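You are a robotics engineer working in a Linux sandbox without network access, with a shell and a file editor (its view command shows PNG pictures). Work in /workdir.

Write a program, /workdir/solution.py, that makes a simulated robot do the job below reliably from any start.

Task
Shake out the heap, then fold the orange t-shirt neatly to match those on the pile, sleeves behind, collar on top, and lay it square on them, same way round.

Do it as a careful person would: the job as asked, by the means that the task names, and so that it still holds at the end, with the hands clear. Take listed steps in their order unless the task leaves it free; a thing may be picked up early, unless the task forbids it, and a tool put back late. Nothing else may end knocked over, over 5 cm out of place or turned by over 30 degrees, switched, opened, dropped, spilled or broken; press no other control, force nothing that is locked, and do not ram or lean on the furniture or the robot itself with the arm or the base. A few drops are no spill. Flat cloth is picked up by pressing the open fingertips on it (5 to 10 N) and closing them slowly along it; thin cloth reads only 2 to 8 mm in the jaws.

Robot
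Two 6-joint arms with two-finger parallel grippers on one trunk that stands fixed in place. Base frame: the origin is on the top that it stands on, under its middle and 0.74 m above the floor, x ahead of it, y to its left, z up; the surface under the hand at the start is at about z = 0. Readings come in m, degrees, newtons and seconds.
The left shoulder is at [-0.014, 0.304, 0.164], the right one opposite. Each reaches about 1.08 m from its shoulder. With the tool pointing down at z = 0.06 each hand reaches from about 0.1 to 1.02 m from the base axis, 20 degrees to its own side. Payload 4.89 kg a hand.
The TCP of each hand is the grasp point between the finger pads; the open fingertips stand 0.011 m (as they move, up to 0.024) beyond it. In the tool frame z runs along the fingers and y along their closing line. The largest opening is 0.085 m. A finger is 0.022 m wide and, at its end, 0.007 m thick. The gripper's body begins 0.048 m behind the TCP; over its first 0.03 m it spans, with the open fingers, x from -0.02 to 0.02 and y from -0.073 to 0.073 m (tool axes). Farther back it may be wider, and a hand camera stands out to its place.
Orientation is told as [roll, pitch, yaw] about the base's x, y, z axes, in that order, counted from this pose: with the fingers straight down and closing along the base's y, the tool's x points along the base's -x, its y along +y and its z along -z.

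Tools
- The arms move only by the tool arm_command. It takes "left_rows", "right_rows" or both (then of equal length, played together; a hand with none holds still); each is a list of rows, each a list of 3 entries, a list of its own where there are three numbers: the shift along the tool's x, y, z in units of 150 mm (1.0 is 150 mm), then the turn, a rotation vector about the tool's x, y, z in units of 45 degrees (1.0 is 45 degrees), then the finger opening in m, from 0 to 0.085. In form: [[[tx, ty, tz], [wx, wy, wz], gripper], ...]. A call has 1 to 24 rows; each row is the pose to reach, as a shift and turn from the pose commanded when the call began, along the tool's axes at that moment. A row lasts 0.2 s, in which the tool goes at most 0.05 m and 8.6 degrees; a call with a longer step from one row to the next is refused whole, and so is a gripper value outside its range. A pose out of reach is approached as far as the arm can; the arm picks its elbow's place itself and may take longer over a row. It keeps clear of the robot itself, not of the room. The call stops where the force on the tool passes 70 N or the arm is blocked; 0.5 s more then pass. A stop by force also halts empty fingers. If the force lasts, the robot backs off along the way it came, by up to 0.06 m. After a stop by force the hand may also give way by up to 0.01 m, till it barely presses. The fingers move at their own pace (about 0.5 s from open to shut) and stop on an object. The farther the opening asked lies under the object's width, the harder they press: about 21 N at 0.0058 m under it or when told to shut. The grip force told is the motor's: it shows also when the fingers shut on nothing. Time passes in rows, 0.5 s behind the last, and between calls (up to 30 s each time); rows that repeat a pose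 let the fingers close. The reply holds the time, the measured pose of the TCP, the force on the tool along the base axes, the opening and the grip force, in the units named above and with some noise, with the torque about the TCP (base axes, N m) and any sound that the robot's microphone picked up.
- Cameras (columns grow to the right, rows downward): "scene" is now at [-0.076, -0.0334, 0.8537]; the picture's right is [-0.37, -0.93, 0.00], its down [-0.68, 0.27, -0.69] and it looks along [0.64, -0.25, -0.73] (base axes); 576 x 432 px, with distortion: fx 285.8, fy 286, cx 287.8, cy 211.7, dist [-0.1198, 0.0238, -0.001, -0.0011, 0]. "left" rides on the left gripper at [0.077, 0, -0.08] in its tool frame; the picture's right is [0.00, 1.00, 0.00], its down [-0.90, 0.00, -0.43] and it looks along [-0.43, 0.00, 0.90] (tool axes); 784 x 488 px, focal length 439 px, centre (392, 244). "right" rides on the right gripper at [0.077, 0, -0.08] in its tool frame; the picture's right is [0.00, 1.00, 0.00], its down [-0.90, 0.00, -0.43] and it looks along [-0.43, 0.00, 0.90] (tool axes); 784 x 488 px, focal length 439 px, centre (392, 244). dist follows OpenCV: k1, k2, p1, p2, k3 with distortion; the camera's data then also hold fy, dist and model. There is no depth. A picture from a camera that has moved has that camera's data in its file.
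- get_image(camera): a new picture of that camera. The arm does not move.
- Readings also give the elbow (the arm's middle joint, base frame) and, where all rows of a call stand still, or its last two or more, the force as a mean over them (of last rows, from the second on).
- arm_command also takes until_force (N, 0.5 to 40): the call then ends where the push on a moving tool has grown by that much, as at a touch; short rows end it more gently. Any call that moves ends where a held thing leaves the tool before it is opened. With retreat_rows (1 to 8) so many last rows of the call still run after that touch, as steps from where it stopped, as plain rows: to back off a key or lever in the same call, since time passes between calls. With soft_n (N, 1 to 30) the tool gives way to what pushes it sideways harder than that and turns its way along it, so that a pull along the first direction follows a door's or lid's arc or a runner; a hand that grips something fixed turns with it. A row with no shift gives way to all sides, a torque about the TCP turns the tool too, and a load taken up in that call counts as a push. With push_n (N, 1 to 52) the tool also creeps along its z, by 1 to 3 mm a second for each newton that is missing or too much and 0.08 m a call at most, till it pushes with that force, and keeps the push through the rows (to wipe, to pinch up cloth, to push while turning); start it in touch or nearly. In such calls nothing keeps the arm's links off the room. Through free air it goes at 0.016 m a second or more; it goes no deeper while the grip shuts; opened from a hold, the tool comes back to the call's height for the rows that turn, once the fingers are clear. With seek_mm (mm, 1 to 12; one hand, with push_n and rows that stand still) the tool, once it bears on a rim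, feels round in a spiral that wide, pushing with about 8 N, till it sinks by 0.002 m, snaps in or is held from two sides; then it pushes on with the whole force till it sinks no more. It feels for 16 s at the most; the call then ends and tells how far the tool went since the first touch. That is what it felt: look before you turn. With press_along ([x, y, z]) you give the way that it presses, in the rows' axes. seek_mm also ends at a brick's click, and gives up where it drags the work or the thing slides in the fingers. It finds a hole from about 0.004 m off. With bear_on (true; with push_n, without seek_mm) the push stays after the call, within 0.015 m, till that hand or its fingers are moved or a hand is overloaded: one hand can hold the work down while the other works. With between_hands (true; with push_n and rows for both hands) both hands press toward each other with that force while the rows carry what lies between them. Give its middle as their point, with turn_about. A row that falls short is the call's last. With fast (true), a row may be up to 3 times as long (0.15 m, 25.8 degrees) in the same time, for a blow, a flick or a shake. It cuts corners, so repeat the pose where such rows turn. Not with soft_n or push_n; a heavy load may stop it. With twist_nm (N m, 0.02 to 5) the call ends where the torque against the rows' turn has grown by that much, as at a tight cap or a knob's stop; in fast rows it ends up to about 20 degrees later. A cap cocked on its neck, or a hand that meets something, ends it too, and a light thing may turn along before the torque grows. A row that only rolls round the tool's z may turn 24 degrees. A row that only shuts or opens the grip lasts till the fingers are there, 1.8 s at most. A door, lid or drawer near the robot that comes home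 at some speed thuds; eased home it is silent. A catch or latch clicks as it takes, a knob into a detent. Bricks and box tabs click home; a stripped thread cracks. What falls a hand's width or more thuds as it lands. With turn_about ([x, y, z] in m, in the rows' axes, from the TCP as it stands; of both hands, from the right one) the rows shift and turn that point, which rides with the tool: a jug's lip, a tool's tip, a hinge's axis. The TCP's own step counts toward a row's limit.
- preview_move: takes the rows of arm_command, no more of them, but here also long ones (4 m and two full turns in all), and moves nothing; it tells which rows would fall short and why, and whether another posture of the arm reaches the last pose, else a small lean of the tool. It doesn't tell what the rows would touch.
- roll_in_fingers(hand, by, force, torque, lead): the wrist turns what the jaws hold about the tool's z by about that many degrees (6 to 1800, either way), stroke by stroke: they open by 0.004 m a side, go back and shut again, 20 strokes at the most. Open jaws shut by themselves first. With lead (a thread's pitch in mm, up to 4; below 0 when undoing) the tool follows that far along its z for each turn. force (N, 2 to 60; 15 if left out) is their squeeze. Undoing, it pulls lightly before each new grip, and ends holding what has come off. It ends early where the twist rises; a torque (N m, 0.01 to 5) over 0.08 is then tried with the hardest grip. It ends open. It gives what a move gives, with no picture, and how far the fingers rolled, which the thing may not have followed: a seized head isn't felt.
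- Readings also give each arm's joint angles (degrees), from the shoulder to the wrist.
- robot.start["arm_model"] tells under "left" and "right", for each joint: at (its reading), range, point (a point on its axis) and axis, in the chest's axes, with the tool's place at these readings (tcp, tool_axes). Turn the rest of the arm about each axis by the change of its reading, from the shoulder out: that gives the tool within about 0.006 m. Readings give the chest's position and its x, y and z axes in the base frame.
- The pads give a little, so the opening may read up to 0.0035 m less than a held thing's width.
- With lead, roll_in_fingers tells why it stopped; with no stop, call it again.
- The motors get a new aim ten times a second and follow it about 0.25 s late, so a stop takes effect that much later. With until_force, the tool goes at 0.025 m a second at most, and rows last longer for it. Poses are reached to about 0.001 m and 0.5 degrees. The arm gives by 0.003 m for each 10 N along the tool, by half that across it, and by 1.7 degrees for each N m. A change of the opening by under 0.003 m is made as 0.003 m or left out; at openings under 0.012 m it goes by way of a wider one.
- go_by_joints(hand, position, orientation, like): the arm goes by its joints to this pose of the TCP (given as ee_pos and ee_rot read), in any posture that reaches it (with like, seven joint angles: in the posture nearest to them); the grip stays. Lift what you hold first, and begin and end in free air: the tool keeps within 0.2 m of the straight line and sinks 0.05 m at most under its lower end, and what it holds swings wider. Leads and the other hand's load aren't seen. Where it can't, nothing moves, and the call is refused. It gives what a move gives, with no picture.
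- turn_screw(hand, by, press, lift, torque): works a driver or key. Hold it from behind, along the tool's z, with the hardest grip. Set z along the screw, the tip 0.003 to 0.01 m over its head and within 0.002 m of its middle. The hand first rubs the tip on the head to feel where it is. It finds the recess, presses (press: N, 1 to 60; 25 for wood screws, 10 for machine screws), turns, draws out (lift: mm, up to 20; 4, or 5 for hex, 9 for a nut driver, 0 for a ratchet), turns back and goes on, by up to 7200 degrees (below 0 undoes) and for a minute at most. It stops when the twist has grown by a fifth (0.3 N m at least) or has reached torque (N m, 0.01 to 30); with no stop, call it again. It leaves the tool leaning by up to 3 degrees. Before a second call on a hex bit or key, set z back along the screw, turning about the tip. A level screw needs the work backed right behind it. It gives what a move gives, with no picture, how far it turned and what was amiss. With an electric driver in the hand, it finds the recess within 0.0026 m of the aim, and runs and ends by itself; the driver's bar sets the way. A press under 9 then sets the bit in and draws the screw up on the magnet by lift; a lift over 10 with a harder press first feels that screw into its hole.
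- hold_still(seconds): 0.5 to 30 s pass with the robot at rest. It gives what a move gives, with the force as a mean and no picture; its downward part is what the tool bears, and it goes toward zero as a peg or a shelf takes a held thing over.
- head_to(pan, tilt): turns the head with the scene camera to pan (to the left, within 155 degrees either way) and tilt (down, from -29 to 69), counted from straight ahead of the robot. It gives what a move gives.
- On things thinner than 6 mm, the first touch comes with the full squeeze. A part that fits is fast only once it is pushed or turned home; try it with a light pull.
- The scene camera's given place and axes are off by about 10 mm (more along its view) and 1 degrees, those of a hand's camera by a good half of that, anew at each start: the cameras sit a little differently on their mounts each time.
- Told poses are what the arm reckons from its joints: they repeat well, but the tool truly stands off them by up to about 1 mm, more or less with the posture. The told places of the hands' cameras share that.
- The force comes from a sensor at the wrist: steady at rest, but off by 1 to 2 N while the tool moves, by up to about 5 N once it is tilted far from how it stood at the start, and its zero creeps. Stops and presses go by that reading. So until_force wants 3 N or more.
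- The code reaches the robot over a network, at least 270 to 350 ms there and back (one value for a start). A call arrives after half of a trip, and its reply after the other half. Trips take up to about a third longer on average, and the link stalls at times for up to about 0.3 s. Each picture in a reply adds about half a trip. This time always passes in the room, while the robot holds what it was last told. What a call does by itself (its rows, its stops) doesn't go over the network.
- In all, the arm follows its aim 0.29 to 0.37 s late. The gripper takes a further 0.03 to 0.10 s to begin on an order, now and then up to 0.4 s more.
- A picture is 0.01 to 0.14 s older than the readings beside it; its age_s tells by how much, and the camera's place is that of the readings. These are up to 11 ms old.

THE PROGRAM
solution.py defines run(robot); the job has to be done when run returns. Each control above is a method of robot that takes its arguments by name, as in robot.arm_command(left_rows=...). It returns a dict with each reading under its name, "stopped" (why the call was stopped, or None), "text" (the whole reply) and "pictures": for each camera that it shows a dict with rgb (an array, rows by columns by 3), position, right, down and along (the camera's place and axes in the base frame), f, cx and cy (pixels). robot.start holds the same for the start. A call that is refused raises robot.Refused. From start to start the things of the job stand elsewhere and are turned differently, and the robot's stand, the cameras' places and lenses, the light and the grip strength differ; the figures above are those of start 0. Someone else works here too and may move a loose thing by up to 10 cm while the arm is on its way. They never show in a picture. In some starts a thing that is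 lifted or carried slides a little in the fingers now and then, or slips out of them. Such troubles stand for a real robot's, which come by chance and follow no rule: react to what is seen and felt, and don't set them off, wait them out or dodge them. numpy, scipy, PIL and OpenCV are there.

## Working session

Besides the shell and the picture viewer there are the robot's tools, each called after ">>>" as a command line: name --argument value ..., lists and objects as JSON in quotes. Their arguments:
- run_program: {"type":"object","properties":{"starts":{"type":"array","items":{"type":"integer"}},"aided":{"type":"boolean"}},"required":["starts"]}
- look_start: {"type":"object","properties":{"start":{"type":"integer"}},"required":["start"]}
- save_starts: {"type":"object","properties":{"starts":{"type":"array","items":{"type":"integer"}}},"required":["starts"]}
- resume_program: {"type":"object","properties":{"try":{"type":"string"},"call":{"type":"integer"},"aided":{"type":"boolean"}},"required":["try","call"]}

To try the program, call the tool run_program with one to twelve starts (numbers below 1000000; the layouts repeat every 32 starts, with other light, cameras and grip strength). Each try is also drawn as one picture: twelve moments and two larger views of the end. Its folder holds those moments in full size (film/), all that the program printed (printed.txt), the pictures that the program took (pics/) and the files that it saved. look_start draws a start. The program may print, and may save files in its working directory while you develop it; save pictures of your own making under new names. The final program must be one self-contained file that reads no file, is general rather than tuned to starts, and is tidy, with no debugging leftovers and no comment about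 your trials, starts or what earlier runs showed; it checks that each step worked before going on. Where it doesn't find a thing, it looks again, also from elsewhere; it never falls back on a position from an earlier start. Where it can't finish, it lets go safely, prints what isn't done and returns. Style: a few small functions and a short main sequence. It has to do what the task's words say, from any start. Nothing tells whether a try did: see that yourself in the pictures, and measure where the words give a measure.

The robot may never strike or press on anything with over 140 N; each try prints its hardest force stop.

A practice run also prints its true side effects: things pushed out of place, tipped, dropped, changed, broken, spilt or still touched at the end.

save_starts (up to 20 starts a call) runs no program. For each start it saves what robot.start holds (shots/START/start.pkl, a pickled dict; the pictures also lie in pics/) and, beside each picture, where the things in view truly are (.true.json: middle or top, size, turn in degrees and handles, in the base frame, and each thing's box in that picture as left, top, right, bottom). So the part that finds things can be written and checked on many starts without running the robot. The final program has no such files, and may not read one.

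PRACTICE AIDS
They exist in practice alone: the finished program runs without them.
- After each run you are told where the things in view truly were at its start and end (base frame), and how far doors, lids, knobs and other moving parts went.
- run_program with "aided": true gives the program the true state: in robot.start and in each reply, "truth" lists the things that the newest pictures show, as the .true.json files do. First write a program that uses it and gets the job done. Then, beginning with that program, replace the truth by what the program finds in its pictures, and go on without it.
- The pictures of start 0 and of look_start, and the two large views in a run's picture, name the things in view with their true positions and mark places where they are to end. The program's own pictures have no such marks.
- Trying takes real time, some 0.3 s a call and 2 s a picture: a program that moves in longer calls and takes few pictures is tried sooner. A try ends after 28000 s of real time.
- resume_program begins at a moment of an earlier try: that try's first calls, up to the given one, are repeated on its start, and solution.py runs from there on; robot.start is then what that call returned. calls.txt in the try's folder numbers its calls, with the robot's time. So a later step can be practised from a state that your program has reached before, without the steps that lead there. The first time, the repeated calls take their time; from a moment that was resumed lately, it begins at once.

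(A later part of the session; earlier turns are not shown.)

```bash
cd /workdir; python3 -c "
import json,glob,os
for n in sorted(int(x) for x in os.listdir('shots')):
    t=json.load(open(f'shots/{n}/pics/000_scene.true.json'))['things']
    c=json.load(open(f'shots/{n}/pics/000_scene.json'))
    print(n, c['position'])
    for x in t:
        x.pop('box',None); x.pop('corners',None); print('   ',x)
"; python3 -c "
import numpy, scipy, cv2, PIL; print(numpy.__version__, scipy.__version__, cv2.__version__, PIL.__version__)"; ls /usr/local/lib/python3.13/site-packages; which gcc cc g++
```

```text
0 [-0.076, -0.0334, 0.8537]
    {'name': 'orange t-shirt', 'centre': [0.45, -0.391, 0.002], 'top_z': 0.008, 'own_corners': [[0.502, -0.705, 0.002], [0.762, -0.449, 0.003], [0.557, -0.109, 0.003], [0.165, -0.494, 0.003]], 'lies_open': 1.0, 'neck': [0.293, -0.232, 0.002]}
    {'name': 'folded orange t-shirt', 'centre': [0.253, 0.147, 0.031], 'size': [0.215, 0.244, 0.021], 'yaw': 135.0, 'tilt': 0, 'foot_top_z': [0.021, 0.041]}
    {'name': 'folded orange t-shirt', 'centre': [0.249, 0.139, 0.01], 'size': [0.215, 0.244, 0.021], 'yaw': 132.0, 'tilt': 0, 'foot_top_z': [-0.002, 0.022]}
1 [-0.0874, -0.0324, 0.8399]
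    {'name': 'orange t-shirt', 'centre': [0.456, -0.384, 0.002], 'top_z': 0.008, 'own_corners': [[0.507, -0.697, 0.002], [0.768, -0.442, 0.003], [0.564, -0.101, 0.003], [0.171, -0.485, 0.003]], 'lies_open': 1.0, 'neck': [0.3, -0.223, 0.002]}
    {'name': 'folded orange t-shirt', 'centre': [0.248, 0.115, 0.031], 'size': [0.215, 0.244, 0.021], 'yaw': 140.0, 'tilt': 0, 'foot_top_z': [0.021, 0.041]}
2 [-0.0871, -0.0275, 0.8381]
    {'name': 'orange t-shirt', 'centre': [0.452, -0.32, 0.002], 'top_z': 0.008, 'own_corners': [[0.504, -0.633, 0.002], [0.764, -0.377, 0.003], [0.559, -0.037, 0.003], [0.167, -0.422, 0.003]], 'lies_open': 1.0, 'neck': [0.295, -0.16, 0.002]}
    {'name': 'folded orange t-shirt', 'centre': [0.257, 0.182, 0.031], 'size': [0.215, 0.244, 0.021], 'yaw': 142.0, 'tilt': 0, 'foot_top_z': [0.021, 0.041]}
    {'name': 'folded orange t-shirt', 'centre': [0.256, 0.166, 0.01], 'size': [0.215, 0.244, 0.021], 'yaw': 140.0, 'tilt': 0, 'foot_top_z': [-0.002, 0.022]}
3 [-0.0909, -0.0323, 0.8365]
    {'name': 'orange t-shirt', 'centre': [0.457, -0.311, 0.002], 'top_z': 0.008, 'own_corners': [[0.513, -0.623, 0.002], [0.77, -0.364, 0.003], [0.56, -0.027, 0.003], [0.174, -0.416, 0.003]], 'lies_open': 1.0, 'neck': [0.298, -0.153, 0.002]}
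4 [-0.0867, -0.0336, 0.8411]
    {'name': 'orange t-shirt', 'centre': [0.477, -0.295, 0.002], 'top_z': 0.008, 'own_corners': [[0.533, -0.608, 0.002], [0.789, -0.349, 0.003], [0.58, -0.011, 0.003], [0.193, -0.401, 0.003]], 'lies_open': 1.0, 'neck': [0.318, -0.138, 0.002]}
5 [-0.0829, -0.0438, 0.8512]
    {'name': 'orange t-shirt', 'centre': [0.449, -0.326, 0.002], 'top_z': 0.008, 'own_corners': [[0.503, -0.638, 0.002], [0.762, -0.381, 0.003], [0.554, -0.042, 0.003], [0.165, -0.43, 0.003]], 'lies_open': 1.0, 'neck': [0.291, -0.167, 0.002]}
6 [-0.0832, -0.0229, 0.8405]
    {'name': 'orange t-shirt', 'centre': [0.456, -0.112, 0.035], 'top_z': 0.126, 'own_corners': [[0.394, -0.164, 0.002], [0.438, -0.099, 0.002], [0.536, -0.168, 0.001], [0.361, -0.102, 0.004]], 'lies_open': 0.17, 'neck': [0.55, -0.094, 0.001]}
    {'name': 'folded orange t-shirt', 'centre': [0.213, 0.223, 0.031], 'size': [0.215, 0.244, 0.021], 'yaw': 131.0, 'tilt': 0, 'foot_top_z': [0.021, 0.041]}
    {'name': 'folded orange t-shirt', 'centre': [0.206, 0.217, 0.01], 'size': [0.215, 0.244, 0.021], 'yaw': 128.0, 'tilt': 0, 'foot_top_z': [-0.002, 0.022]}
7 [-0.0873, -0.0291, 0.8386]
    {'name': 'orange t-shirt', 'centre': [0.463, -0.3, 0.002], 'top_z': 0.008, 'own_corners': [[0.52, -0.613, 0.002], [0.776, -0.353, 0.003], [0.566, -0.016, 0.003], [0.18, -0.407, 0.003]], 'lies_open': 1.0, 'neck': [0.304, -0.143, 0.002]}
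    {'name': 'folded orange t-shirt', 'centre': [0.265, 0.192, 0.031], 'size': [0.215, 0.244, 0.021], 'yaw': 134.0, 'tilt': 0, 'foot_top_z': [0.021, 0.041]}
    {'name': 'folded orange t-shirt', 'centre': [0.261, 0.185, 0.01], 'size': [0.215, 0.244, 0.021], 'yaw': 131.0, 'tilt': 0, 'foot_top_z': [-0.002, 0.022]}
8 [-0.0862, -0.0298, 0.8399]
    {'name': 'orange t-shirt', 'centre': [0.466, -0.299, 0.002], 'top_z': 0.008, 'own_corners': [[0.514, -0.613, 0.002], [0.777, -0.361, 0.003], [0.576, -0.018, 0.003], [0.18, -0.398, 0.003]], 'lies_open': 1.0, 'neck': [0.31, -0.138, 0.002]}
    {'name': 'folded orange t-shirt', 'centre': [0.24, 0.186, 0.031], 'size': [0.215, 0.244, 0.021], 'yaw': 139.0, 'tilt': 0, 'foot_top_z': [0.021, 0.041]}
    {'name': 'folded orange t-shirt', 'centre': [0.237, 0.173, 0.01], 'size': [0.215, 0.244, 0.021], 'yaw': 136.0, 'tilt': 0, 'foot_top_z': [-0.002, 0.022]}
9 [-0.0918, -0.0403, 0.8395]
    {'name': 'orange t-shirt', 'centre': [0.459, -0.368, 0.002], 'top_z': 0.008, 'own_corners': [[0.516, -0.68, 0.002], [0.772, -0.42, 0.003], [0.561, -0.084, 0.003], [0.176, -0.475, 0.003]], 'lies_open': 1.0, 'neck': [0.299, -0.211, 0.002]}
    {'name': 'folded orange t-shirt', 'centre': [0.25, 0.109, 0.031], 'size': [0.215, 0.244, 0.021], 'yaw': 137.0, 'tilt': 0, 'foot_top_z': [0.021, 0.041]}
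    {'name': 'folded orange t-shirt', 'centre': [0.247, 0.099, 0.01], 'size': [0.215, 0.244, 0.021], 'yaw': 135.0, 'tilt': 0, 'foot_top_z': [-0.002, 0.022]}
10 [-0.0885, -0.0344, 0.8396]
    {'name': 'orange t-shirt', 'centre': [0.453, -0.311, 0.002], 'top_z': 0.008, 'own_corners': [[0.508, -0.623, 0.002], [0.765, -0.365, 0.003], [0.556, -0.027, 0.003], [0.169, -0.416, 0.003]], 'lies_open': 1.0, 'neck': [0.294, -0.153, 0.002]}
    {'name': 'folded orange t-shirt', 'centre': [0.282, 0.173, 0.031], 'size': [0.215, 0.244, 0.021], 'yaw': 129.0, 'tilt': 0, 'foot_top_z': [0.021, 0.041]}
11 [-0.0992, -0.0415, 0.8339]
    {'name': 'orange t-shirt', 'centre': [0.46, -0.304, 0.002], 'top_z': 0.008, 'own_corners': [[0.522, -0.615, 0.002], [0.773, -0.35, 0.003], [0.556, -0.018, 0.003], [0.179, -0.416, 0.003]], 'lies_open': 1.0, 'neck': [0.297, -0.15, 0.002]}
    {'name': 'folded orange t-shirt', 'centre': [0.255, 0.205, 0.031], 'size': [0.215, 0.244, 0.021], 'yaw': 142.0, 'tilt': 0, 'foot_top_z': [0.021, 0.041]}
    {'name': 'folded orange t-shirt', 'centre': [0.253, 0.189, 0.01], 'size': [0.215, 0.244, 0.021], 'yaw': 139.0, 'tilt': 0, 'foot_top_z': [-0.002, 0.022]}
12 [-0.0832, -0.0293, 0.8429]
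    {'name': 'orange t-shirt', 'centre': [0.478, -0.162, 0.038], 'top_z': 0.122, 'own_corners': [[0.423, -0.125, 0.002], [0.476, -0.135, 0.002], [0.558, -0.234, 0.001], [0.417, -0.204, 0.001]], 'lies_open': 0.16, 'neck': [0.5, -0.197, 0.052]}
    {'name': 'folded orange t-shirt', 'centre': [0.247, 0.208, 0.031], 'size': [0.215, 0.244, 0.021], 'yaw': 141.0, 'tilt': 0, 'foot_top_z': [0.021, 0.041]}
    {'name': 'folded orange t-shirt', 'centre': [0.245, 0.193, 0.01], 'size': [0.215, 0.244, 0.021], 'yaw': 139.0, 'tilt': 0, 'foot_top_z': [-0.002, 0.022]}
13 [-0.079, -0.0146, 0.843]
    {'name': 'orange t-shirt', 'centre': [0.478, -0.162, 0.038], 'top_z': 0.122, 'own_corners': [[0.423, -0.125, 0.002], [0.476, -0.135, 0.002], [0.558, -0.234, 0.001], [0.417, -0.204, 0.001]], 'lies_open': 0.16, 'neck': [0.5, -0.197, 0.052]}
    {'name': 'folded orange t-shirt', 'centre': [0.271, 0.189, 0.031], 'size': [0.215, 0.244, 0.021], 'yaw': 134.0, 'tilt': 0, 'foot_top_z': [0.021, 0.041]}
    {'name': 'folded orange t-shirt', 'centre': [0.266, 0.181, 0.01], 'size': [0.215, 0.244, 0.021], 'yaw': 132.0, 'tilt': 0, 'foot_top_z': [-0.002, 0.022]}
14 [-0.088, -0.0223, 0.8355]
    {'name': 'orange t-shirt', 'centre': [0.431, -0.253, 0.002], 'top_z': 0.008, 'own_corners': [[0.485, -0.566, 0.002], [0.744, -0.309, 0.003], [0.537, 0.03, 0.003], [0.147, -0.356, 0.003]], 'lies_open': 1.0, 'neck': [0.274, -0.094, 0.002]}
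    {'name': 'folded orange t-shirt', 'centre': [0.244, 0.208, 0.031], 'size': [0.215, 0.244, 0.021], 'yaw': 130.0, 'tilt': 0, 'foot_top_z': [0.021, 0.041]}
    {'name': 'folded orange t-shirt', 'centre': [0.237, 0.203, 0.01], 'size': [0.215, 0.244, 0.021], 'yaw': 127.0, 'tilt': 0, 'foot_top_z': [-0.002, 0.022]}
15 [-0.0864, -0.0259, 0.8383]
    {'name': 'orange t-shirt', 'centre': [0.458, -0.307, 0.002], 'top_z': 0.008, 'own_corners': [[0.515, -0.619, 0.002], [0.771, -0.36, 0.003], [0.561, -0.022, 0.003], [0.175, -0.413, 0.003]], 'lies_open': 1.0, 'neck': [0.299, -0.149, 0.002]}
    {'name': 'folded orange t-shirt', 'centre': [0.264, 0.185, 0.031], 'size': [0.215, 0.244, 0.021], 'yaw': 141.0, 'tilt': 0, 'foot_top_z': [0.021, 0.041]}
    {'name': 'folded orange t-shirt', 'centre': [0.261, 0.17, 0.01], 'size': [0.215, 0.244, 0.021], 'yaw': 138.0, 'tilt': 0, 'foot_top_z': [-0.002, 0.022]}
16 [-0.0839, -0.0475, 0.8529]
    {'name': 'orange t-shirt', 'centre': [0.423, -0.253, 0.038], 'top_z': 0.122, 'own_corners': [[0.411, -0.187, 0.002], [0.441, -0.232, 0.002], [0.429, -0.36, 0.001], [0.351, -0.239, 0.001]], 'lies_open': 0.16, 'neck': [0.414, -0.293, 0.052]}
    {'name': 'folded orange t-shirt', 'centre': [0.518, 0.147, 0.031], 'size': [0.215, 0.244, 0.021], 'yaw': 82.0, 'tilt': 0, 'foot_top_z': [0.021, 0.041]}
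    {'name': 'folded orange t-shirt', 'centre': [0.508, 0.151, 0.01], 'size': [0.215, 0.244, 0.021], 'yaw': 79.0, 'tilt': 0, 'foot_top_z': [-0.002, 0.022]}
17 [-0.0972, -0.0482, 0.8396]
    {'name': 'orange t-shirt', 'centre': [0.377, -0.318, 0.035], 'top_z': 0.126, 'own_corners': [[0.458, -0.325, 0.002], [0.381, -0.34, 0.002], [0.36, -0.222, 0.001], [0.437, -0.393, 0.004]], 'lies_open': 0.17, 'neck': [0.298, -0.264, 0.001]}
    {'name': 'folded orange t-shirt', 'centre': [0.452, 0.127, 0.031], 'size': [0.215, 0.244, 0.021], 'yaw': 95.0, 'tilt': 0, 'foot_top_z': [0.021, 0.041]}
    {'name': 'folded orange t-shirt', 'centre': [0.44, 0.119, 0.01], 'size': [0.215, 0.244, 0.021], 'yaw': 92.0, 'tilt': 0, 'foot_top_z': [-0.002, 0.022]}
18 [-0.0861, -0.0262, 0.8387]
    {'name': 'orange t-shirt', 'centre': [0.462, -0.304, 0.002], 'top_z': 0.008, 'own_corners': [[0.509, -0.618, 0.002], [0.773, -0.367, 0.003], [0.573, -0.023, 0.003], [0.176, -0.402, 0.003]], 'lies_open': 1.0, 'neck': [0.307, -0.142, 0.002]}
19 [-0.0837, -0.022, 0.8398]
    {'name': 'orange t-shirt', 'centre': [0.456, -0.135, 0.035], 'top_z': 0.126, 'own_corners': [[0.518, -0.083, 0.002], [0.474, -0.148, 0.002], [0.376, -0.079, 0.001], [0.551, -0.145, 0.004]], 'lies_open': 0.17, 'neck': [0.362, -0.153, 0.001]}
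20 [-0.0799, -0.0257, 0.8452]
    {'name': 'orange t-shirt', 'centre': [0.54, -0.191, 0.038], 'top_z': 0.122, 'own_corners': [[0.595, -0.229, 0.002], [0.542, -0.218, 0.002], [0.46, -0.119, 0.001], [0.601, -0.149, 0.001]], 'lies_open': 0.16, 'neck': [0.518, -0.156, 0.052]}
    {'name': 'folded orange t-shirt', 'centre': [0.277, 0.172, 0.031], 'size': [0.215, 0.244, 0.021], 'yaw': 129.0, 'tilt': 0, 'foot_top_z': [0.021, 0.041]}
    {'name': 'folded orange t-shirt', 'centre': [0.269, 0.167, 0.01], 'size': [0.215, 0.244, 0.021], 'yaw': 127.0, 'tilt': 0, 'foot_top_z': [-0.002, 0.022]}
21 [-0.0835, -0.0003, 0.8366]
    {'name': 'orange t-shirt', 'centre': [0.434, -0.085, 0.038], 'top_z': 0.122, 'own_corners': [[0.489, -0.122, 0.002], [0.436, -0.112, 0.002], [0.354, -0.013, 0.001], [0.495, -0.043, 0.001]], 'lies_open': 0.16, 'neck': [0.412, -0.05, 0.052]}
22 [-0.0834, -0.0299, 0.8429]
    {'name': 'orange t-shirt', 'centre': [0.507, -0.334, 0.002], 'top_z': 0.008, 'own_corners': [[0.567, -0.646, 0.002], [0.82, -0.384, 0.003], [0.607, -0.049, 0.003], [0.225, -0.443, 0.003]], 'lies_open': 1.0, 'neck': [0.346, -0.178, 0.002]}
    {'name': 'folded orange t-shirt', 'centre': [0.29, 0.157, 0.031], 'size': [0.215, 0.244, 0.021], 'yaw': 145.0, 'tilt': 0, 'foot_top_z': [0.021, 0.041]}
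    {'name': 'folded orange t-shirt', 'centre': [0.291, 0.14, 0.01], 'size': [0.215, 0.244, 0.021], 'yaw': 142.0, 'tilt': 0, 'foot_top_z': [-0.002, 0.022]}
23 [-0.086, -0.0422, 0.8466]
    {'name': 'orange t-shirt', 'centre': [0.459, -0.316, 0.002], 'top_z': 0.008, 'own_corners': [[0.513, -0.629, 0.002], [0.771, -0.371, 0.003], [0.564, -0.032, 0.002], [0.175, -0.419, 0.003]], 'lies_open': 1.0, 'neck': [0.301, -0.157, 0.002]}
    {'name': 'folded orange t-shirt', 'centre': [0.245, 0.207, 0.031], 'size': [0.215, 0.244, 0.021], 'yaw': 132.0, 'tilt': 0, 'foot_top_z': [0.021, 0.041]}
    {'name': 'folded orange t-shirt', 'centre': [0.239, 0.2, 0.01], 'size': [0.215, 0.244, 0.021], 'yaw': 129.0, 'tilt': 0, 'foot_top_z': [-0.002, 0.022]}
24 [-0.079, -0.0179, 0.8437]
    {'name': 'orange t-shirt', 'centre': [0.478, -0.162, 0.038], 'top_z': 0.122, 'own_corners': [[0.423, -0.125, 0.002], [0.476, -0.135, 0.002], [0.558, -0.234, 0.001], [0.417, -0.204, 0.001]], 'lies_open': 0.16, 'neck': [0.5, -0.197, 0.052]}
25 [-0.0816, -0.0199, 0.8413]
    {'name': 'orange t-shirt', 'centre': [0.47, -0.12, 0.038], 'top_z': 0.122, 'own_corners': [[0.524, -0.158, 0.002], [0.472, -0.147, 0.002], [0.39, -0.049, 0.001], [0.53, -0.078, 0.001]], 'lies_open': 0.16, 'neck': [0.448, -0.086, 0.052]}
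    {'name': 'folded orange t-shirt', 'centre': [0.231, 0.24, 0.031], 'size': [0.215, 0.244, 0.021], 'yaw': 136.0, 'tilt': 0, 'foot_top_z': [0.021, 0.041]}
    {'name': 'folded orange t-shirt', 'centre': [0.227, 0.231, 0.01], 'size': [0.215, 0.244, 0.021], 'yaw': 133.0, 'tilt': 0, 'foot_top_z': [-0.002, 0.022]}
26 [-0.0914, -0.0336, 0.8366]
    {'name': 'orange t-shirt', 'centre': [0.343, -0.252, 0.035], 'top_z': 0.126, 'own_corners': [[0.262, -0.245, 0.002], [0.339, -0.23, 0.002], [0.36, -0.348, 0.001], [0.283, -0.177, 0.004]], 'lies_open': 0.17, 'neck': [0.422, -0.306, 0.001]}
    {'name': 'folded orange t-shirt', 'centre': [0.413, 0.165, 0.031], 'size': [0.215, 0.244, 0.021], 'yaw': 86.0, 'tilt': 0, 'foot_top_z': [0.021, 0.041]}
    {'name': 'folded orange t-shirt', 'centre': [0.404, 0.166, 0.01], 'size': [0.215, 0.244, 0.021], 'yaw': 83.0, 'tilt': 0, 'foot_top_z': [-0.002, 0.022]}
27 [-0.0802, -0.0212, 0.8434]
    {'name': 'orange t-shirt', 'centre': [0.505, -0.155, 0.038], 'top_z': 0.122, 'own_corners': [[0.56, -0.193, 0.002], [0.507, -0.183, 0.002], [0.425, -0.084, 0.001], [0.566, -0.114, 0.001]], 'lies_open': 0.16, 'neck': [0.483, -0.121, 0.052]}
    {'name': 'folded orange t-shirt', 'centre': [0.256, 0.171, 0.031], 'size': [0.215, 0.244, 0.021], 'yaw': 137.0, 'tilt': 0, 'foot_top_z': [0.021, 0.041]}
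    {'name': 'folded orange t-shirt', 'centre': [0.253, 0.162, 0.01], 'size': [0.215, 0.244, 0.021], 'yaw': 134.0, 'tilt': 0, 'foot_top_z': [-0.002, 0.022]}
28 [-0.0795, -0.0118, 0.8419]
    {'name': 'orange t-shirt', 'centre': [0.478, -0.162, 0.038], 'top_z': 0.122, 'own_corners': [[0.423, -0.125, 0.002], [0.476, -0.135, 0.002], [0.558, -0.234, 0.001], [0.417, -0.204, 0.001]], 'lies_open': 0.16, 'neck': [0.5, -0.197, 0.052]}
    {'name': 'folded orange t-shirt', 'centre': [0.278, 0.183, 0.031], 'size': [0.215, 0.244, 0.021], 'yaw': 141.0, 'tilt': 0, 'foot_top_z': [0.021, 0.041]}
    {'name': 'folded orange t-shirt', 'centre': [0.276, 0.168, 0.01], 'size': [0.215, 0.244, 0.021], 'yaw': 138.0, 'tilt': 0, 'foot_top_z': [-0.002, 0.022]}
29 [-0.0874, -0.0324, 0.8399]
    {'name': 'orange t-shirt', 'centre': [0.482, -0.283, 0.002], 'top_z': 0.008, 'own_corners': [[0.537, -0.595, 0.002], [0.795, -0.338, 0.003], [0.587, 0.001, 0.003], [0.199, -0.387, 0.003]], 'lies_open': 1.0, 'neck': [0.324, -0.124, 0.002]}
    {'name': 'folded orange t-shirt', 'centre': [0.278, 0.168, 0.031], 'size': [0.215, 0.244, 0.021], 'yaw': 134.0, 'tilt': 0, 'foot_top_z': [0.021, 0.041]}
    {'name': 'folded orange t-shirt', 'centre': [0.273, 0.161, 0.01], 'size': [0.215, 0.244, 0.021], 'yaw': 131.0, 'tilt': 0, 'foot_top_z': [-0.002, 0.022]}
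30 [-0.0816, -0.019, 0.8412]
    {'name': 'orange t-shirt', 'centre': [0.443, -0.127, 0.038], 'top_z': 0.122, 'own_corners': [[0.388, -0.089, 0.002], [0.441, -0.1, 0.002], [0.523, -0.199, 0.001], [0.382, -0.169, 0.001]], 'lies_open': 0.16, 'neck': [0.465, -0.161, 0.052]}
    {'name': 'folded orange t-shirt', 'centre': [0.209, 0.23, 0.031], 'size': [0.215, 0.244, 0.021], 'yaw': 141.0, 'tilt': 0, 'foot_top_z': [0.021, 0.041]}
    {'name': 'folded orange t-shirt', 'centre': [0.206, 0.215, 0.01], 'size': [0.215, 0.244, 0.021], 'yaw': 139.0, 'tilt': 0, 'foot_top_z': [-0.002, 0.022]}
31 [-0.0806, -0.0145, 0.8411]
    {'name': 'orange t-shirt', 'centre': [0.443, -0.127, 0.038], 'top_z': 0.122, 'own_corners': [[0.388, -0.089, 0.002], [0.441, -0.1, 0.002], [0.523, -0.199, 0.001], [0.382, -0.169, 0.001]], 'lies_open': 0.16, 'neck': [0.465, -0.161, 0.052]}
    {'name': 'folded orange t-shirt', 'centre': [0.214, 0.22, 0.031], 'size': [0.215, 0.244, 0.021], 'yaw': 142.0, 'tilt': 0, 'foot_top_z': [0.021, 0.041]}
    {'name': 'folded orange t-shirt', 'centre': [0.212, 0.204, 0.01], 'size': [0.215, 0.244, 0.021], 'yaw': 140.0, 'tilt': 0, 'foot_top_z': [-0.002, 0.022]}
32 [-0.0821, -0.0373, 0.848]
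    {'name': 'orange t-shirt', 'centre': [0.45, -0.391, 0.002], 'top_z': 0.008, 'own_corners': [[0.502, -0.705, 0.002], [0.762, -0.449, 0.003], [0.557, -0.109, 0.003], [0.165, -0.494, 0.003]], 'lies_open': 1.0, 'neck': [0.293, -0.232, 0.002]}
    {'name': 'folded orange t-shirt', 'centre': [0.253, 0.147, 0.031], 'size': [0.215, 0.244, 0.021], 'yaw': 135.0, 'tilt': 0, 'foot_top_z': [0.021, 0.041]}
    {'name': 'folded orange t-shirt', 'centre': [0.249, 0.139, 0.01], 'size': [0.215, 0.244, 0.021], 'yaw': 132.0, 'tilt': 0, 'foot_top_z': [-0.002, 0.022]}
38 [-0.0813, -0.0083, 0.8394]
    {'name': 'orange t-shirt', 'centre': [0.456, -0.112, 0.035], 'top_z': 0.126, 'own_corners': [[0.394, -0.164, 0.002], [0.438, -0.099, 0.002], [0.536, -0.168, 0.001], [0.361, -0.102, 0.004]], 'lies_open': 0.17, 'neck': [0.55, -0.094, 0.001]}
44 [-0.0793, -0.0112, 0.8421]
    {'name': 'orange t-shirt', 'centre': [0.478, -0.162, 0.038], 'top_z': 0.122, 'own_corners': [[0.423, -0.125, 0.002], [0.476, -0.135, 0.002], [0.558, -0.234, 0.001], [0.417, -0.204, 0.001]], 'lies_open': 0.16, 'neck': [0.5, -0.197, 0.052]}
    {'name': 'folded orange t-shirt', 'centre': [0.247, 0.208, 0.031], 'size': [0.215, 0.244, 0.021], 'yaw': 141.0, 'tilt': 0, 'foot_top_z': [0.021, 0.041]}
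    {'name': 'folded orange t-shirt', 'centre': [0.245, 0.193, 0.01], 'size': [0.215, 0.244, 0.021], 'yaw': 139.0, 'tilt': 0, 'foot_top_z': [-0.002, 0.022]}
45 [-0.0784, -0.0145, 0.8437]
    {'name': 'orange t-shirt', 'centre': [0.478, -0.162, 0.038], 'top_z': 0.122, 'own_corners': [[0.423, -0.125, 0.002], [0.476, -0.135, 0.002], [0.558, -0.234, 0.001], [0.417, -0.204, 0.001]], 'lies_open': 0.16, 'neck': [0.5, -0.197, 0.052]}
which: no gcc in (/usr/local/sbin:/usr/local/bin:/usr/sbin:/usr/bin:/sbin:/bin)
which: no cc in (/usr/local/sbin:/usr/local/bin:/usr/sbin:/usr/bin:/sbin:/bin)
which: no g++ in (/usr/local/sbin:/usr/local/bin:/usr/sbin:/usr/bin:/sbin:/bin)
```

View /tmp/m0.png

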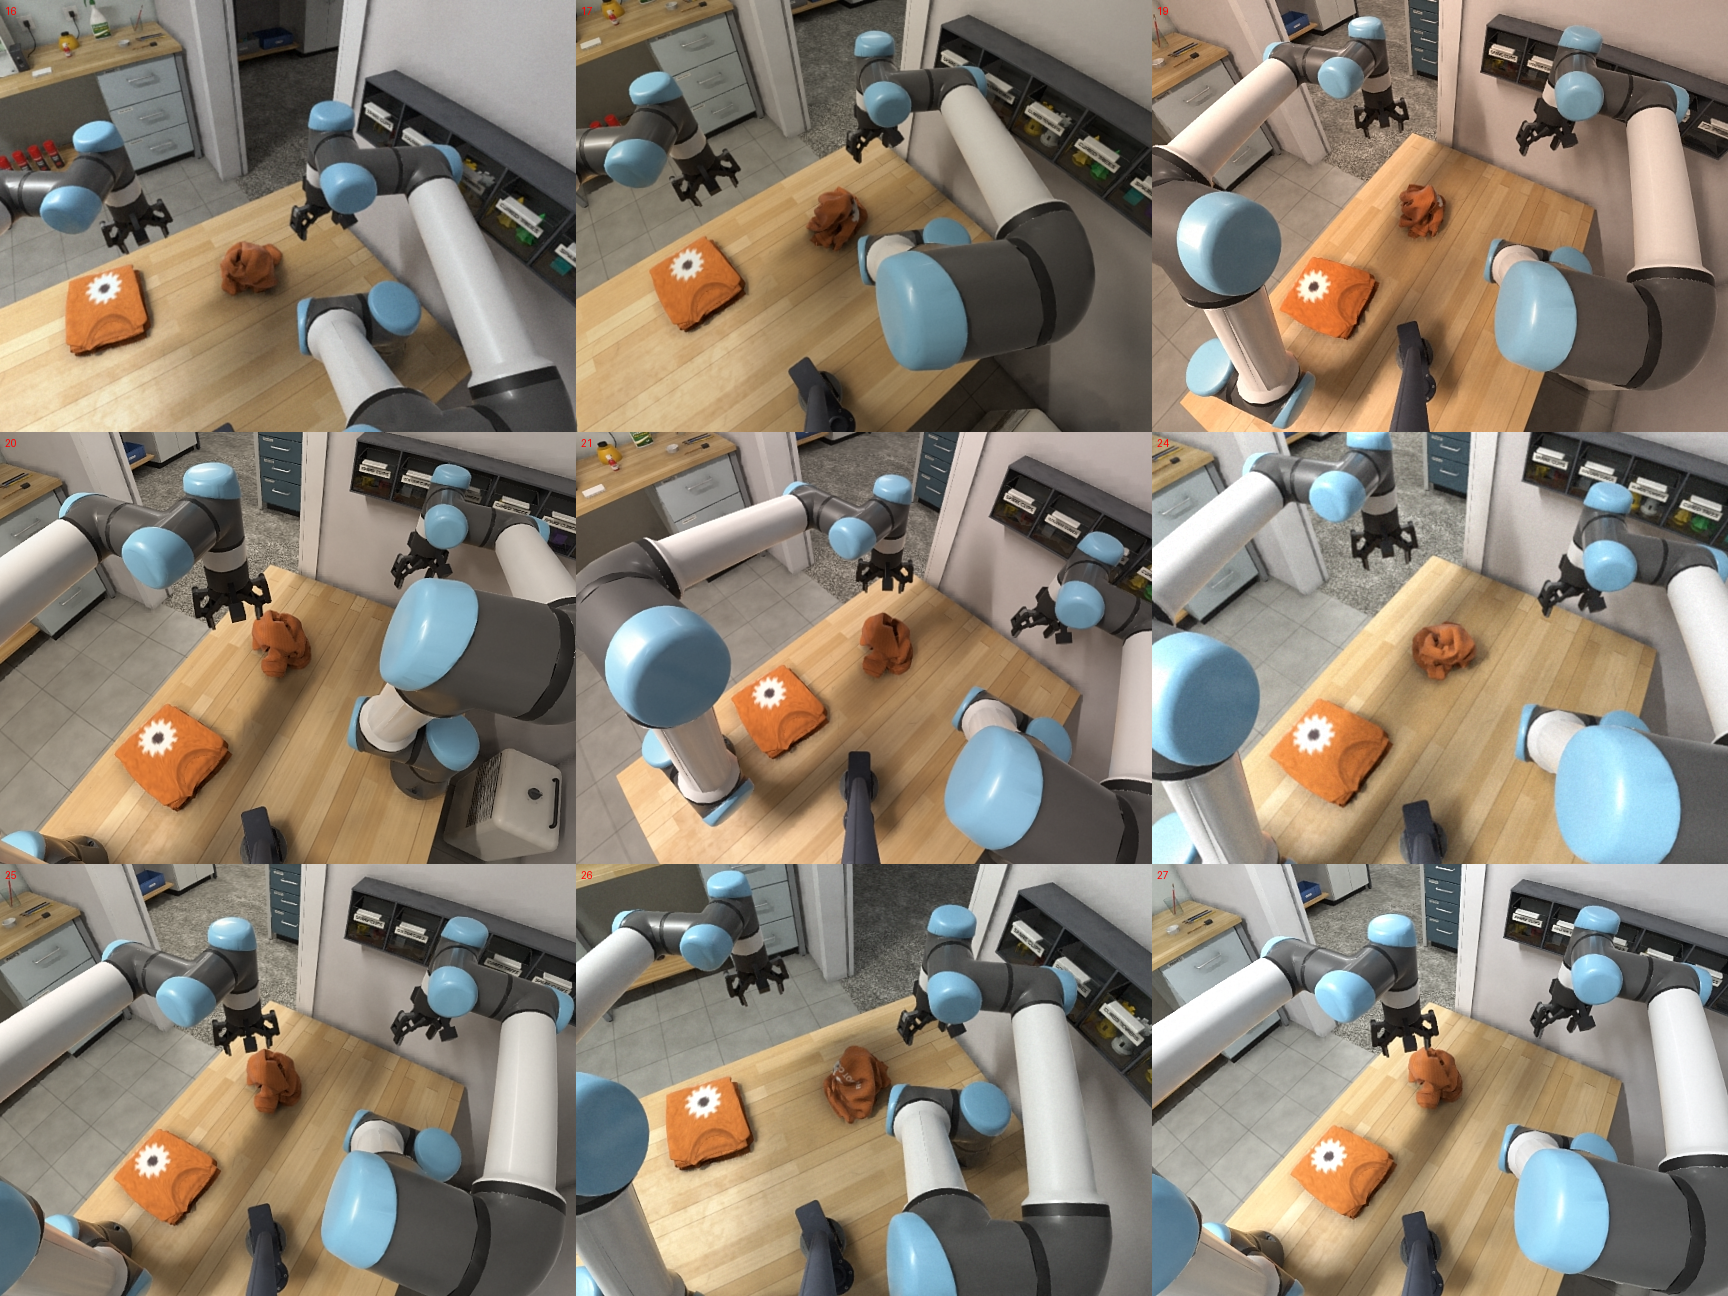

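View /tmp/m1.png

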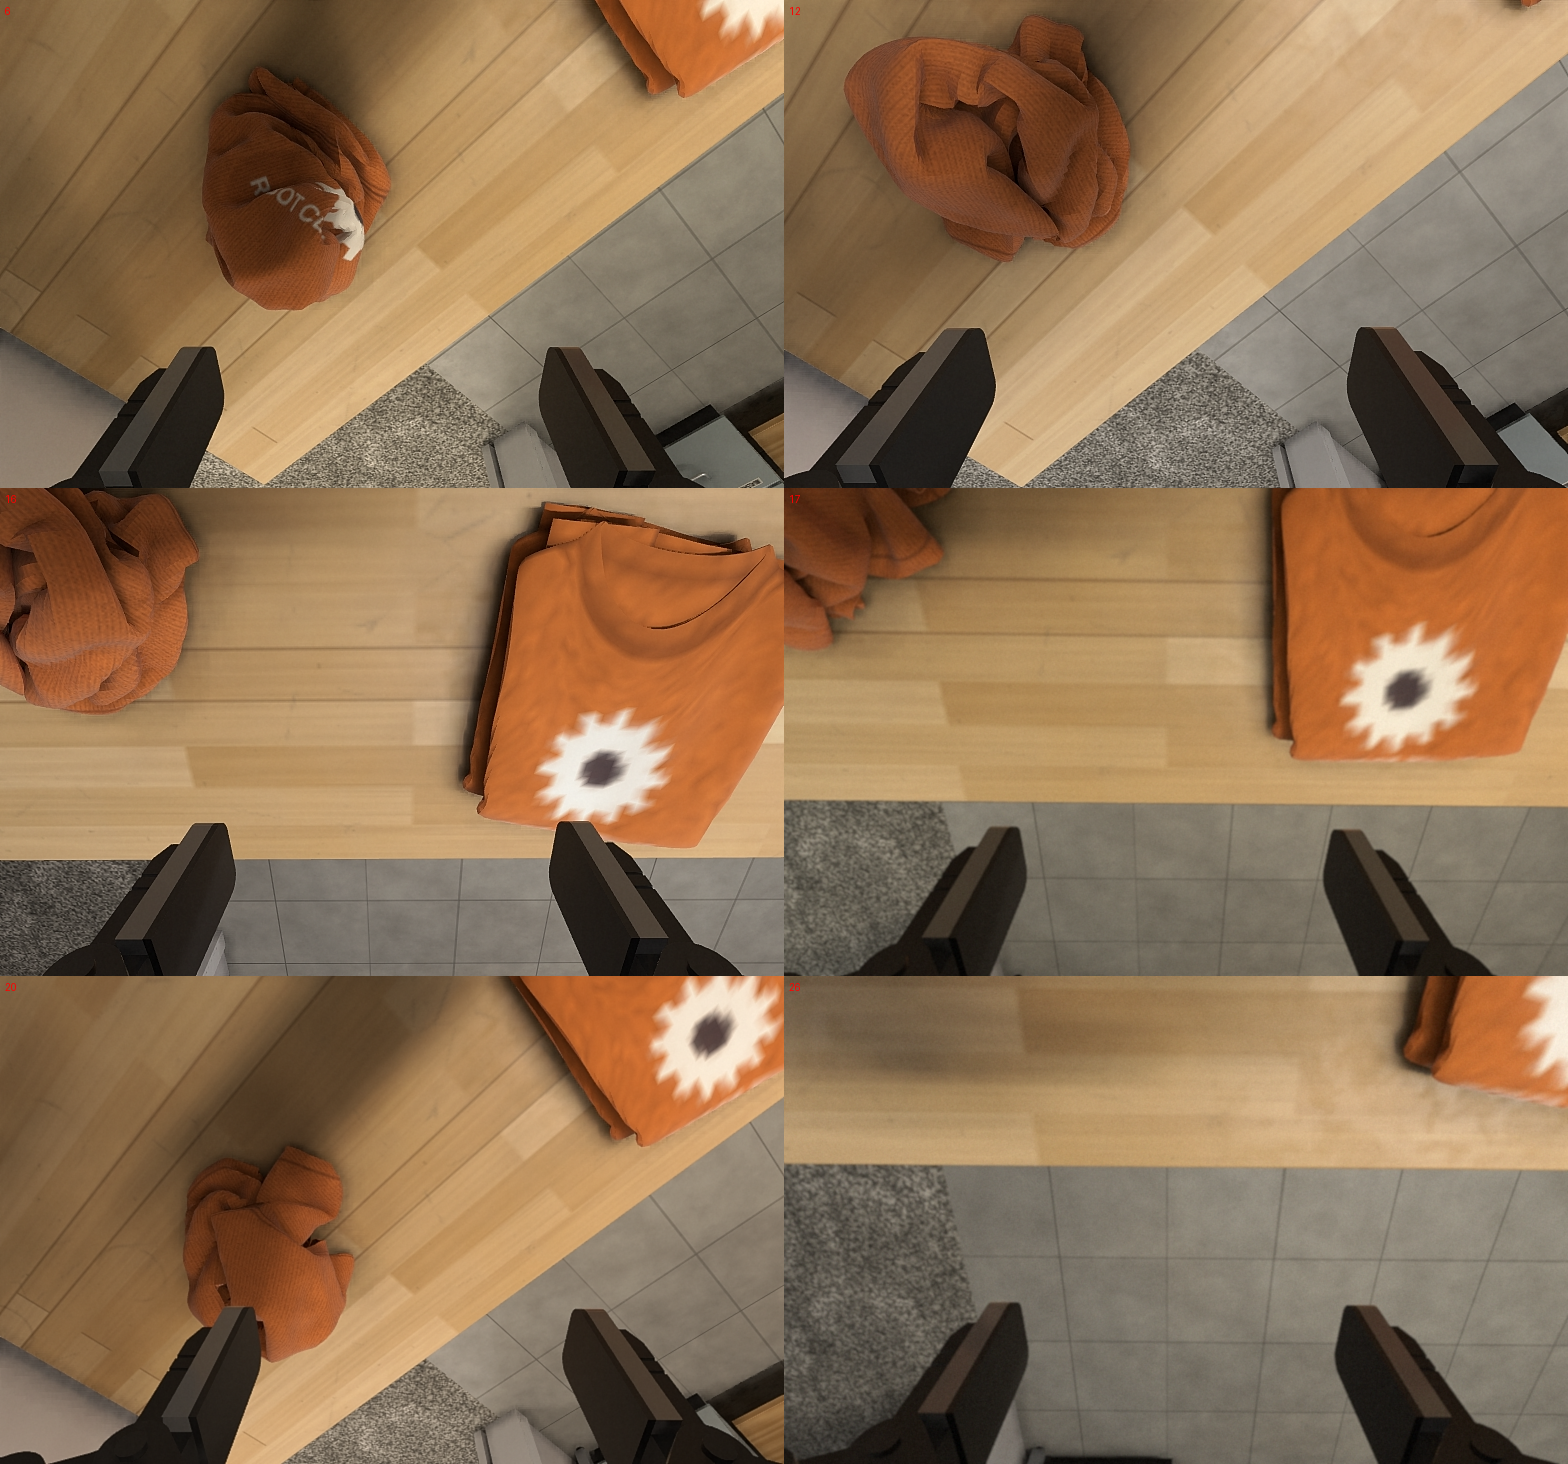

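```bash
mkdir -p /workdir/dev; cd /workdir; cat > dev/base.py <<'EOF'
import time
import numpy as np, cv2
from scipy.spatial.transform import Rotation as Rot, Slerp
R0 = np.diag([-1., 1., -1.])
def rot(roll=0, pitch=0, yaw=0):
    return Rot.from_euler('xyz', [roll, pitch, yaw], degrees=True).as_matrix() @ R0
class Rig:
    def __init__(s, robot):
        s.robot = robot; s.r = robot.start
        s.grip = {h: (0.085 if s.r[h+'_gripper_width'] > 0.08 else (0.0 if s.r[h+'_gripper_force']>3 else s.r[h+'_gripper_width'])) for h in ('left', 'right')}
        s.t0 = time.time()
    def pos(s, h): return np.array(s.r[h + '_ee_pos'], float)
    def R(s, h): return rot(*s.r[h + '_ee_rot'])
    def log(s, *a):
        r = s.r
        print(f"[{time.time()-s.t0:6.1f} {r['time']:6.1f}]", *a, '|', *[f"{h[0]} {r[h+'_ee_pos']} {r[h+'_ee_rot']} F{r[h+'_contact_force']} w{r[h+'_gripper_width']} g{r[h+'_gripper_force']}" for h in ('left','right')], r['stopped'], flush=True)
    def play(s, paths, **kw):
        n = max(len(p) for p in paths.values())
        for i in range(0, n, 24):
            args = {}
            for h, p in paths.items():
                p = list(p) + [p[-1]] * (n - len(p))
                P, R = s.pos(h), s.R(h)
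                args[h + '_rows'] = [[(R.T @ (q - P) / .15).tolist(), (Rot.from_matrix(R.T @ Q).as_rotvec(degrees=True) / 45).tolist(), float(g)] for q, Q, g in p[i:i + 24]]
                s.grip[h] = p[i:i+24][-1][2]
            s.r = s.robot.arm_command(**args, **kw)
            if s.r['stopped']: break
        return s.r
    def go(s, step=.045, hold=0, turn=8, **kw):
        goals = {h: kw.pop(h) for h in ('left', 'right') if h in kw}
        n = 1; G = {}
        for h, g in goals.items():
            g = list(g) + [None] * (3 - len(g))
            p = s.pos(h) if g[0] is None else np.array(g[0], float)
            Q = s.R(h) if g[1] is None else g[1]
            w = s.grip[h] if g[2] is None else g[2]
            rv = Rot.from_matrix(s.R(h).T @ Q).as_rotvec()
            n = max(n, int(np.ceil(np.linalg.norm(p - s.pos(h)) / step)), int(np.ceil(np.degrees(np.linalg.norm(rv)) / turn)))
            G[h] = p, rv, w
        paths = {h: [(s.pos(h) + (p - s.pos(h)) * t, s.R(h) @ Rot.from_rotvec(rv * t).as_matrix(), w) for t in list(np.arange(1, n + 1) / n) + [1] * hold] for h, (p, rv, w) in G.items()}
        return s.play(paths, **kw)
    def img(s, cam):
        r = s.robot.get_image(camera=cam)
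        return r['pictures'][cam]
EOF
cat > dev/e1.py <<'EOF'
def run(robot):
    g = Rig(robot)
    import os; print(os.getcwd(), os.listdir('.'), os.path.exists('/workdir/dev'), os.cpu_count())
    g.go(left=([.45,-.05,.55], rot(0,0,0)), right=([.1,-.75,.35], rot(0,0,-30)))
    g.log('moved'); print(g.r['text']); print(list(g.r.keys()), g.r['pictures'].keys())
    p = g.img('scene'); g.log('img')
    g.go(left=([.45,-.3,.5], rot(0,25,0)))
    g.log('moved')
    p = g.img('left'); g.log('img')
    g.go(left=([.42,-.14,.05], rot(0,0,-45), .04))
    g.log('above')
    g.go(left=([.42,-.14,-.01],), until_force=5)
    g.log('touch'); print(g.r['text'])
    P,R=g.pos('left'),g.R('left')
    g.play({'left':[(P,R,w) for w in [.04,.04,.035,.03,.025,.02,.015,.01,.005,0,0,0]]}, push_n=7)
    g.log('pinch'); print(g.r['text'])
    g.img('left')
    g.go(left=(P+[0,0,.1],))
    g.log('lift')
    g.img('left'); g.img('scene')
    g.go(left=([.45,-.15,.6],), hold=3)
    g.log('lift'); print(g.r['text'])
    g.img('left'); g.img('scene')
    print(g.r.get('truth'))
EOF
cat dev/base.py dev/e1.py > solution.py
```

```text
(no output)
```

>>> run_program --starts '[0]' --aided true

```text
start 0: the program ran to its end; ended at 28 s after 14 calls; force stops 0; side effects: club tee is still touched; picture: runs/004_start0/film.png
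truly, at the start (base frame, m): orange t-shirt middle [0.45, -0.391, 0.002], its own corners (two of the hem, then the upper outer ends) [[0.502, -0.705, 0.002], [0.762, -0.449, 0.003], [0.557, -0.109, 0.003], [0.165, -0.494, 0.003]], the middle of its top edge [0.293, -0.232, 0.002], 100% lying open; folded orange t-shirt middle [0.253, 0.147, 0.031], turned 135.0 degrees; folded orange t-shirt middle [0.249, 0.139, 0.01], turned 132.0 degrees
truly, at the end (base frame, m): orange t-shirt middle [0.455, -0.158, 0.211], its own corners (two of the hem, then the upper outer ends) [[0.44, -0.293, 0.002], [0.491, -0.055, 0.05], [0.414, -0.112, 0.372], [0.421, -0.145, 0.06]], the middle of its top edge [0.391, -0.128, 0.348], 12% lying open
e_rot: [-0.4, -0.1, -45.0]
left_contact_force: [-1.2, -1.1, 7.2]
left_mean force: [-0.88, -1.13, 7.03]
left_ft_torque: [-0.1, 0.08, -0.02]
left_gripper_width: 0.0036
left_gripper_force: 4.0
left_joint angles: [45.6, 35.3, 0.0, 93.1, 128.5, 89.6, 0.6]
left_elbow: [0.227, 0.24, 0.5109]
right_ee_pos: [0.0997, -0.75, 0.3498]
right_ee_rot: [-0.2, 0.0, -29.8]
right_contact_force: [0.5, 0.6, -0.2]
right_mean force: [0.46, 0.45, -0.01]
right_ft_torque: [-0.08, 0.07, 0.0]
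right_gripper_width: 0.0852
right_gripper_force: 0.1
right_joint angles: [-106.9, -25.9, 0.0, 109.3, 83.6, 90.0, -77.1]
right_elbow: [0.121, -0.2439, 0.546]
left joints allow a turn about the tool's z of: [170.0, -170.0]
chest position: [-0.0001, -0.0, 0.1641]
chest axes: [[1.0, 0.0, 0.0001], [0.0, 1.0, 0.0], [-0.0001, 0.0, 1.0]]
head pan, tilt: [-21.7, 46.7]
[ 132.0   22.8] lift | l [0.4192, -0.1407, 0.1211] [-0.2, 0.1, -45.0] F[1.2, -0.8, -1.1] w0.0036 g3.3 r [0.0998, -0.75, 0.3497] [-0.2, 0.0, -29.8] F[0.2, 0.6, 0.1] w0.0852 g0.0 None
[ 157.6   26.5] lift | l [0.4431, -0.1475, 0.507] [-0.2, -0.2, -45.0] F[1.1, 0.0, -0.9] w0.0032 g2.2 r [0.0999, -0.75, 0.3497] [-0.2, 0.0, -29.7] F[0.4, 0.5, -0.2] w0.0852 g0.2 None
time: 26.5
left_ee_pos: [0.4431, -0.1475, 0.507]
left_ee_rot: [-0.2, -0.2, -45.0]
left_contact_force: [1.1, 0.0, -0.9]
left_ft_torque: [0.01, 0.15, 0.01]
left_gripper_width: 0.0032
left_gripper_force: 2.2
left_joint angles: [44.6, 43.7, 0.0, 1.3, 45.2, 89.8, -0.4]
left_elbow: [0.264, 0.2089, 0.471]
left hand out of reach, approached as far as the arm can: row 9 (row 9: joint 3 at its end (1 is at the shoulder); short by 0.006 m and 0.0 degrees)
right_ee_pos: [0.0999, -0.75, 0.3497]
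right_ee_rot: [-0.2, 0.0, -29.7]
right_contact_force: [0.4, 0.5, -0.2]
right_ft_torque: [-0.08, 0.06, 0.0]
right_gripper_width: 0.0852
right_gripper_force: 0.2
right_joint angles: [-106.9, -26.0, 0.0, 109.3, 83.6, 90.0, -77.1]
right_elbow: [0.121, -0.2439, 0.546]
left joints allow a turn about the tool's z of: [170.0, -170.0]
chest position: [-0.0001, -0.0, 0.1641]
chest axes: [[1.0, 0.0, -0.0001], [0.0, 1.0, 0.0], [0.0001, 0.0, 1.0]]
head pan, tilt: [-21.7, 46.7]
[{'name': 'orange t-shirt', 'centre': [0.455, -0.155, 0.212], 'corners': [[0.553, -0.143, 0.034], [0.438, -0.075, 0.049], [0.372, -0.252, 0.018], [0.44, -0.293, 0.002]], 'top_z': 0.492, 'own_corners': [[0.44, -0.293, 0.002], [0.438, -0.075, 0.049], [0.411, -0.115, 0.373], [0.438, -0.154, 0.061]], 'lies_open': 0.12, 'neck': [0.391, -0.149, 0.347]}]
```

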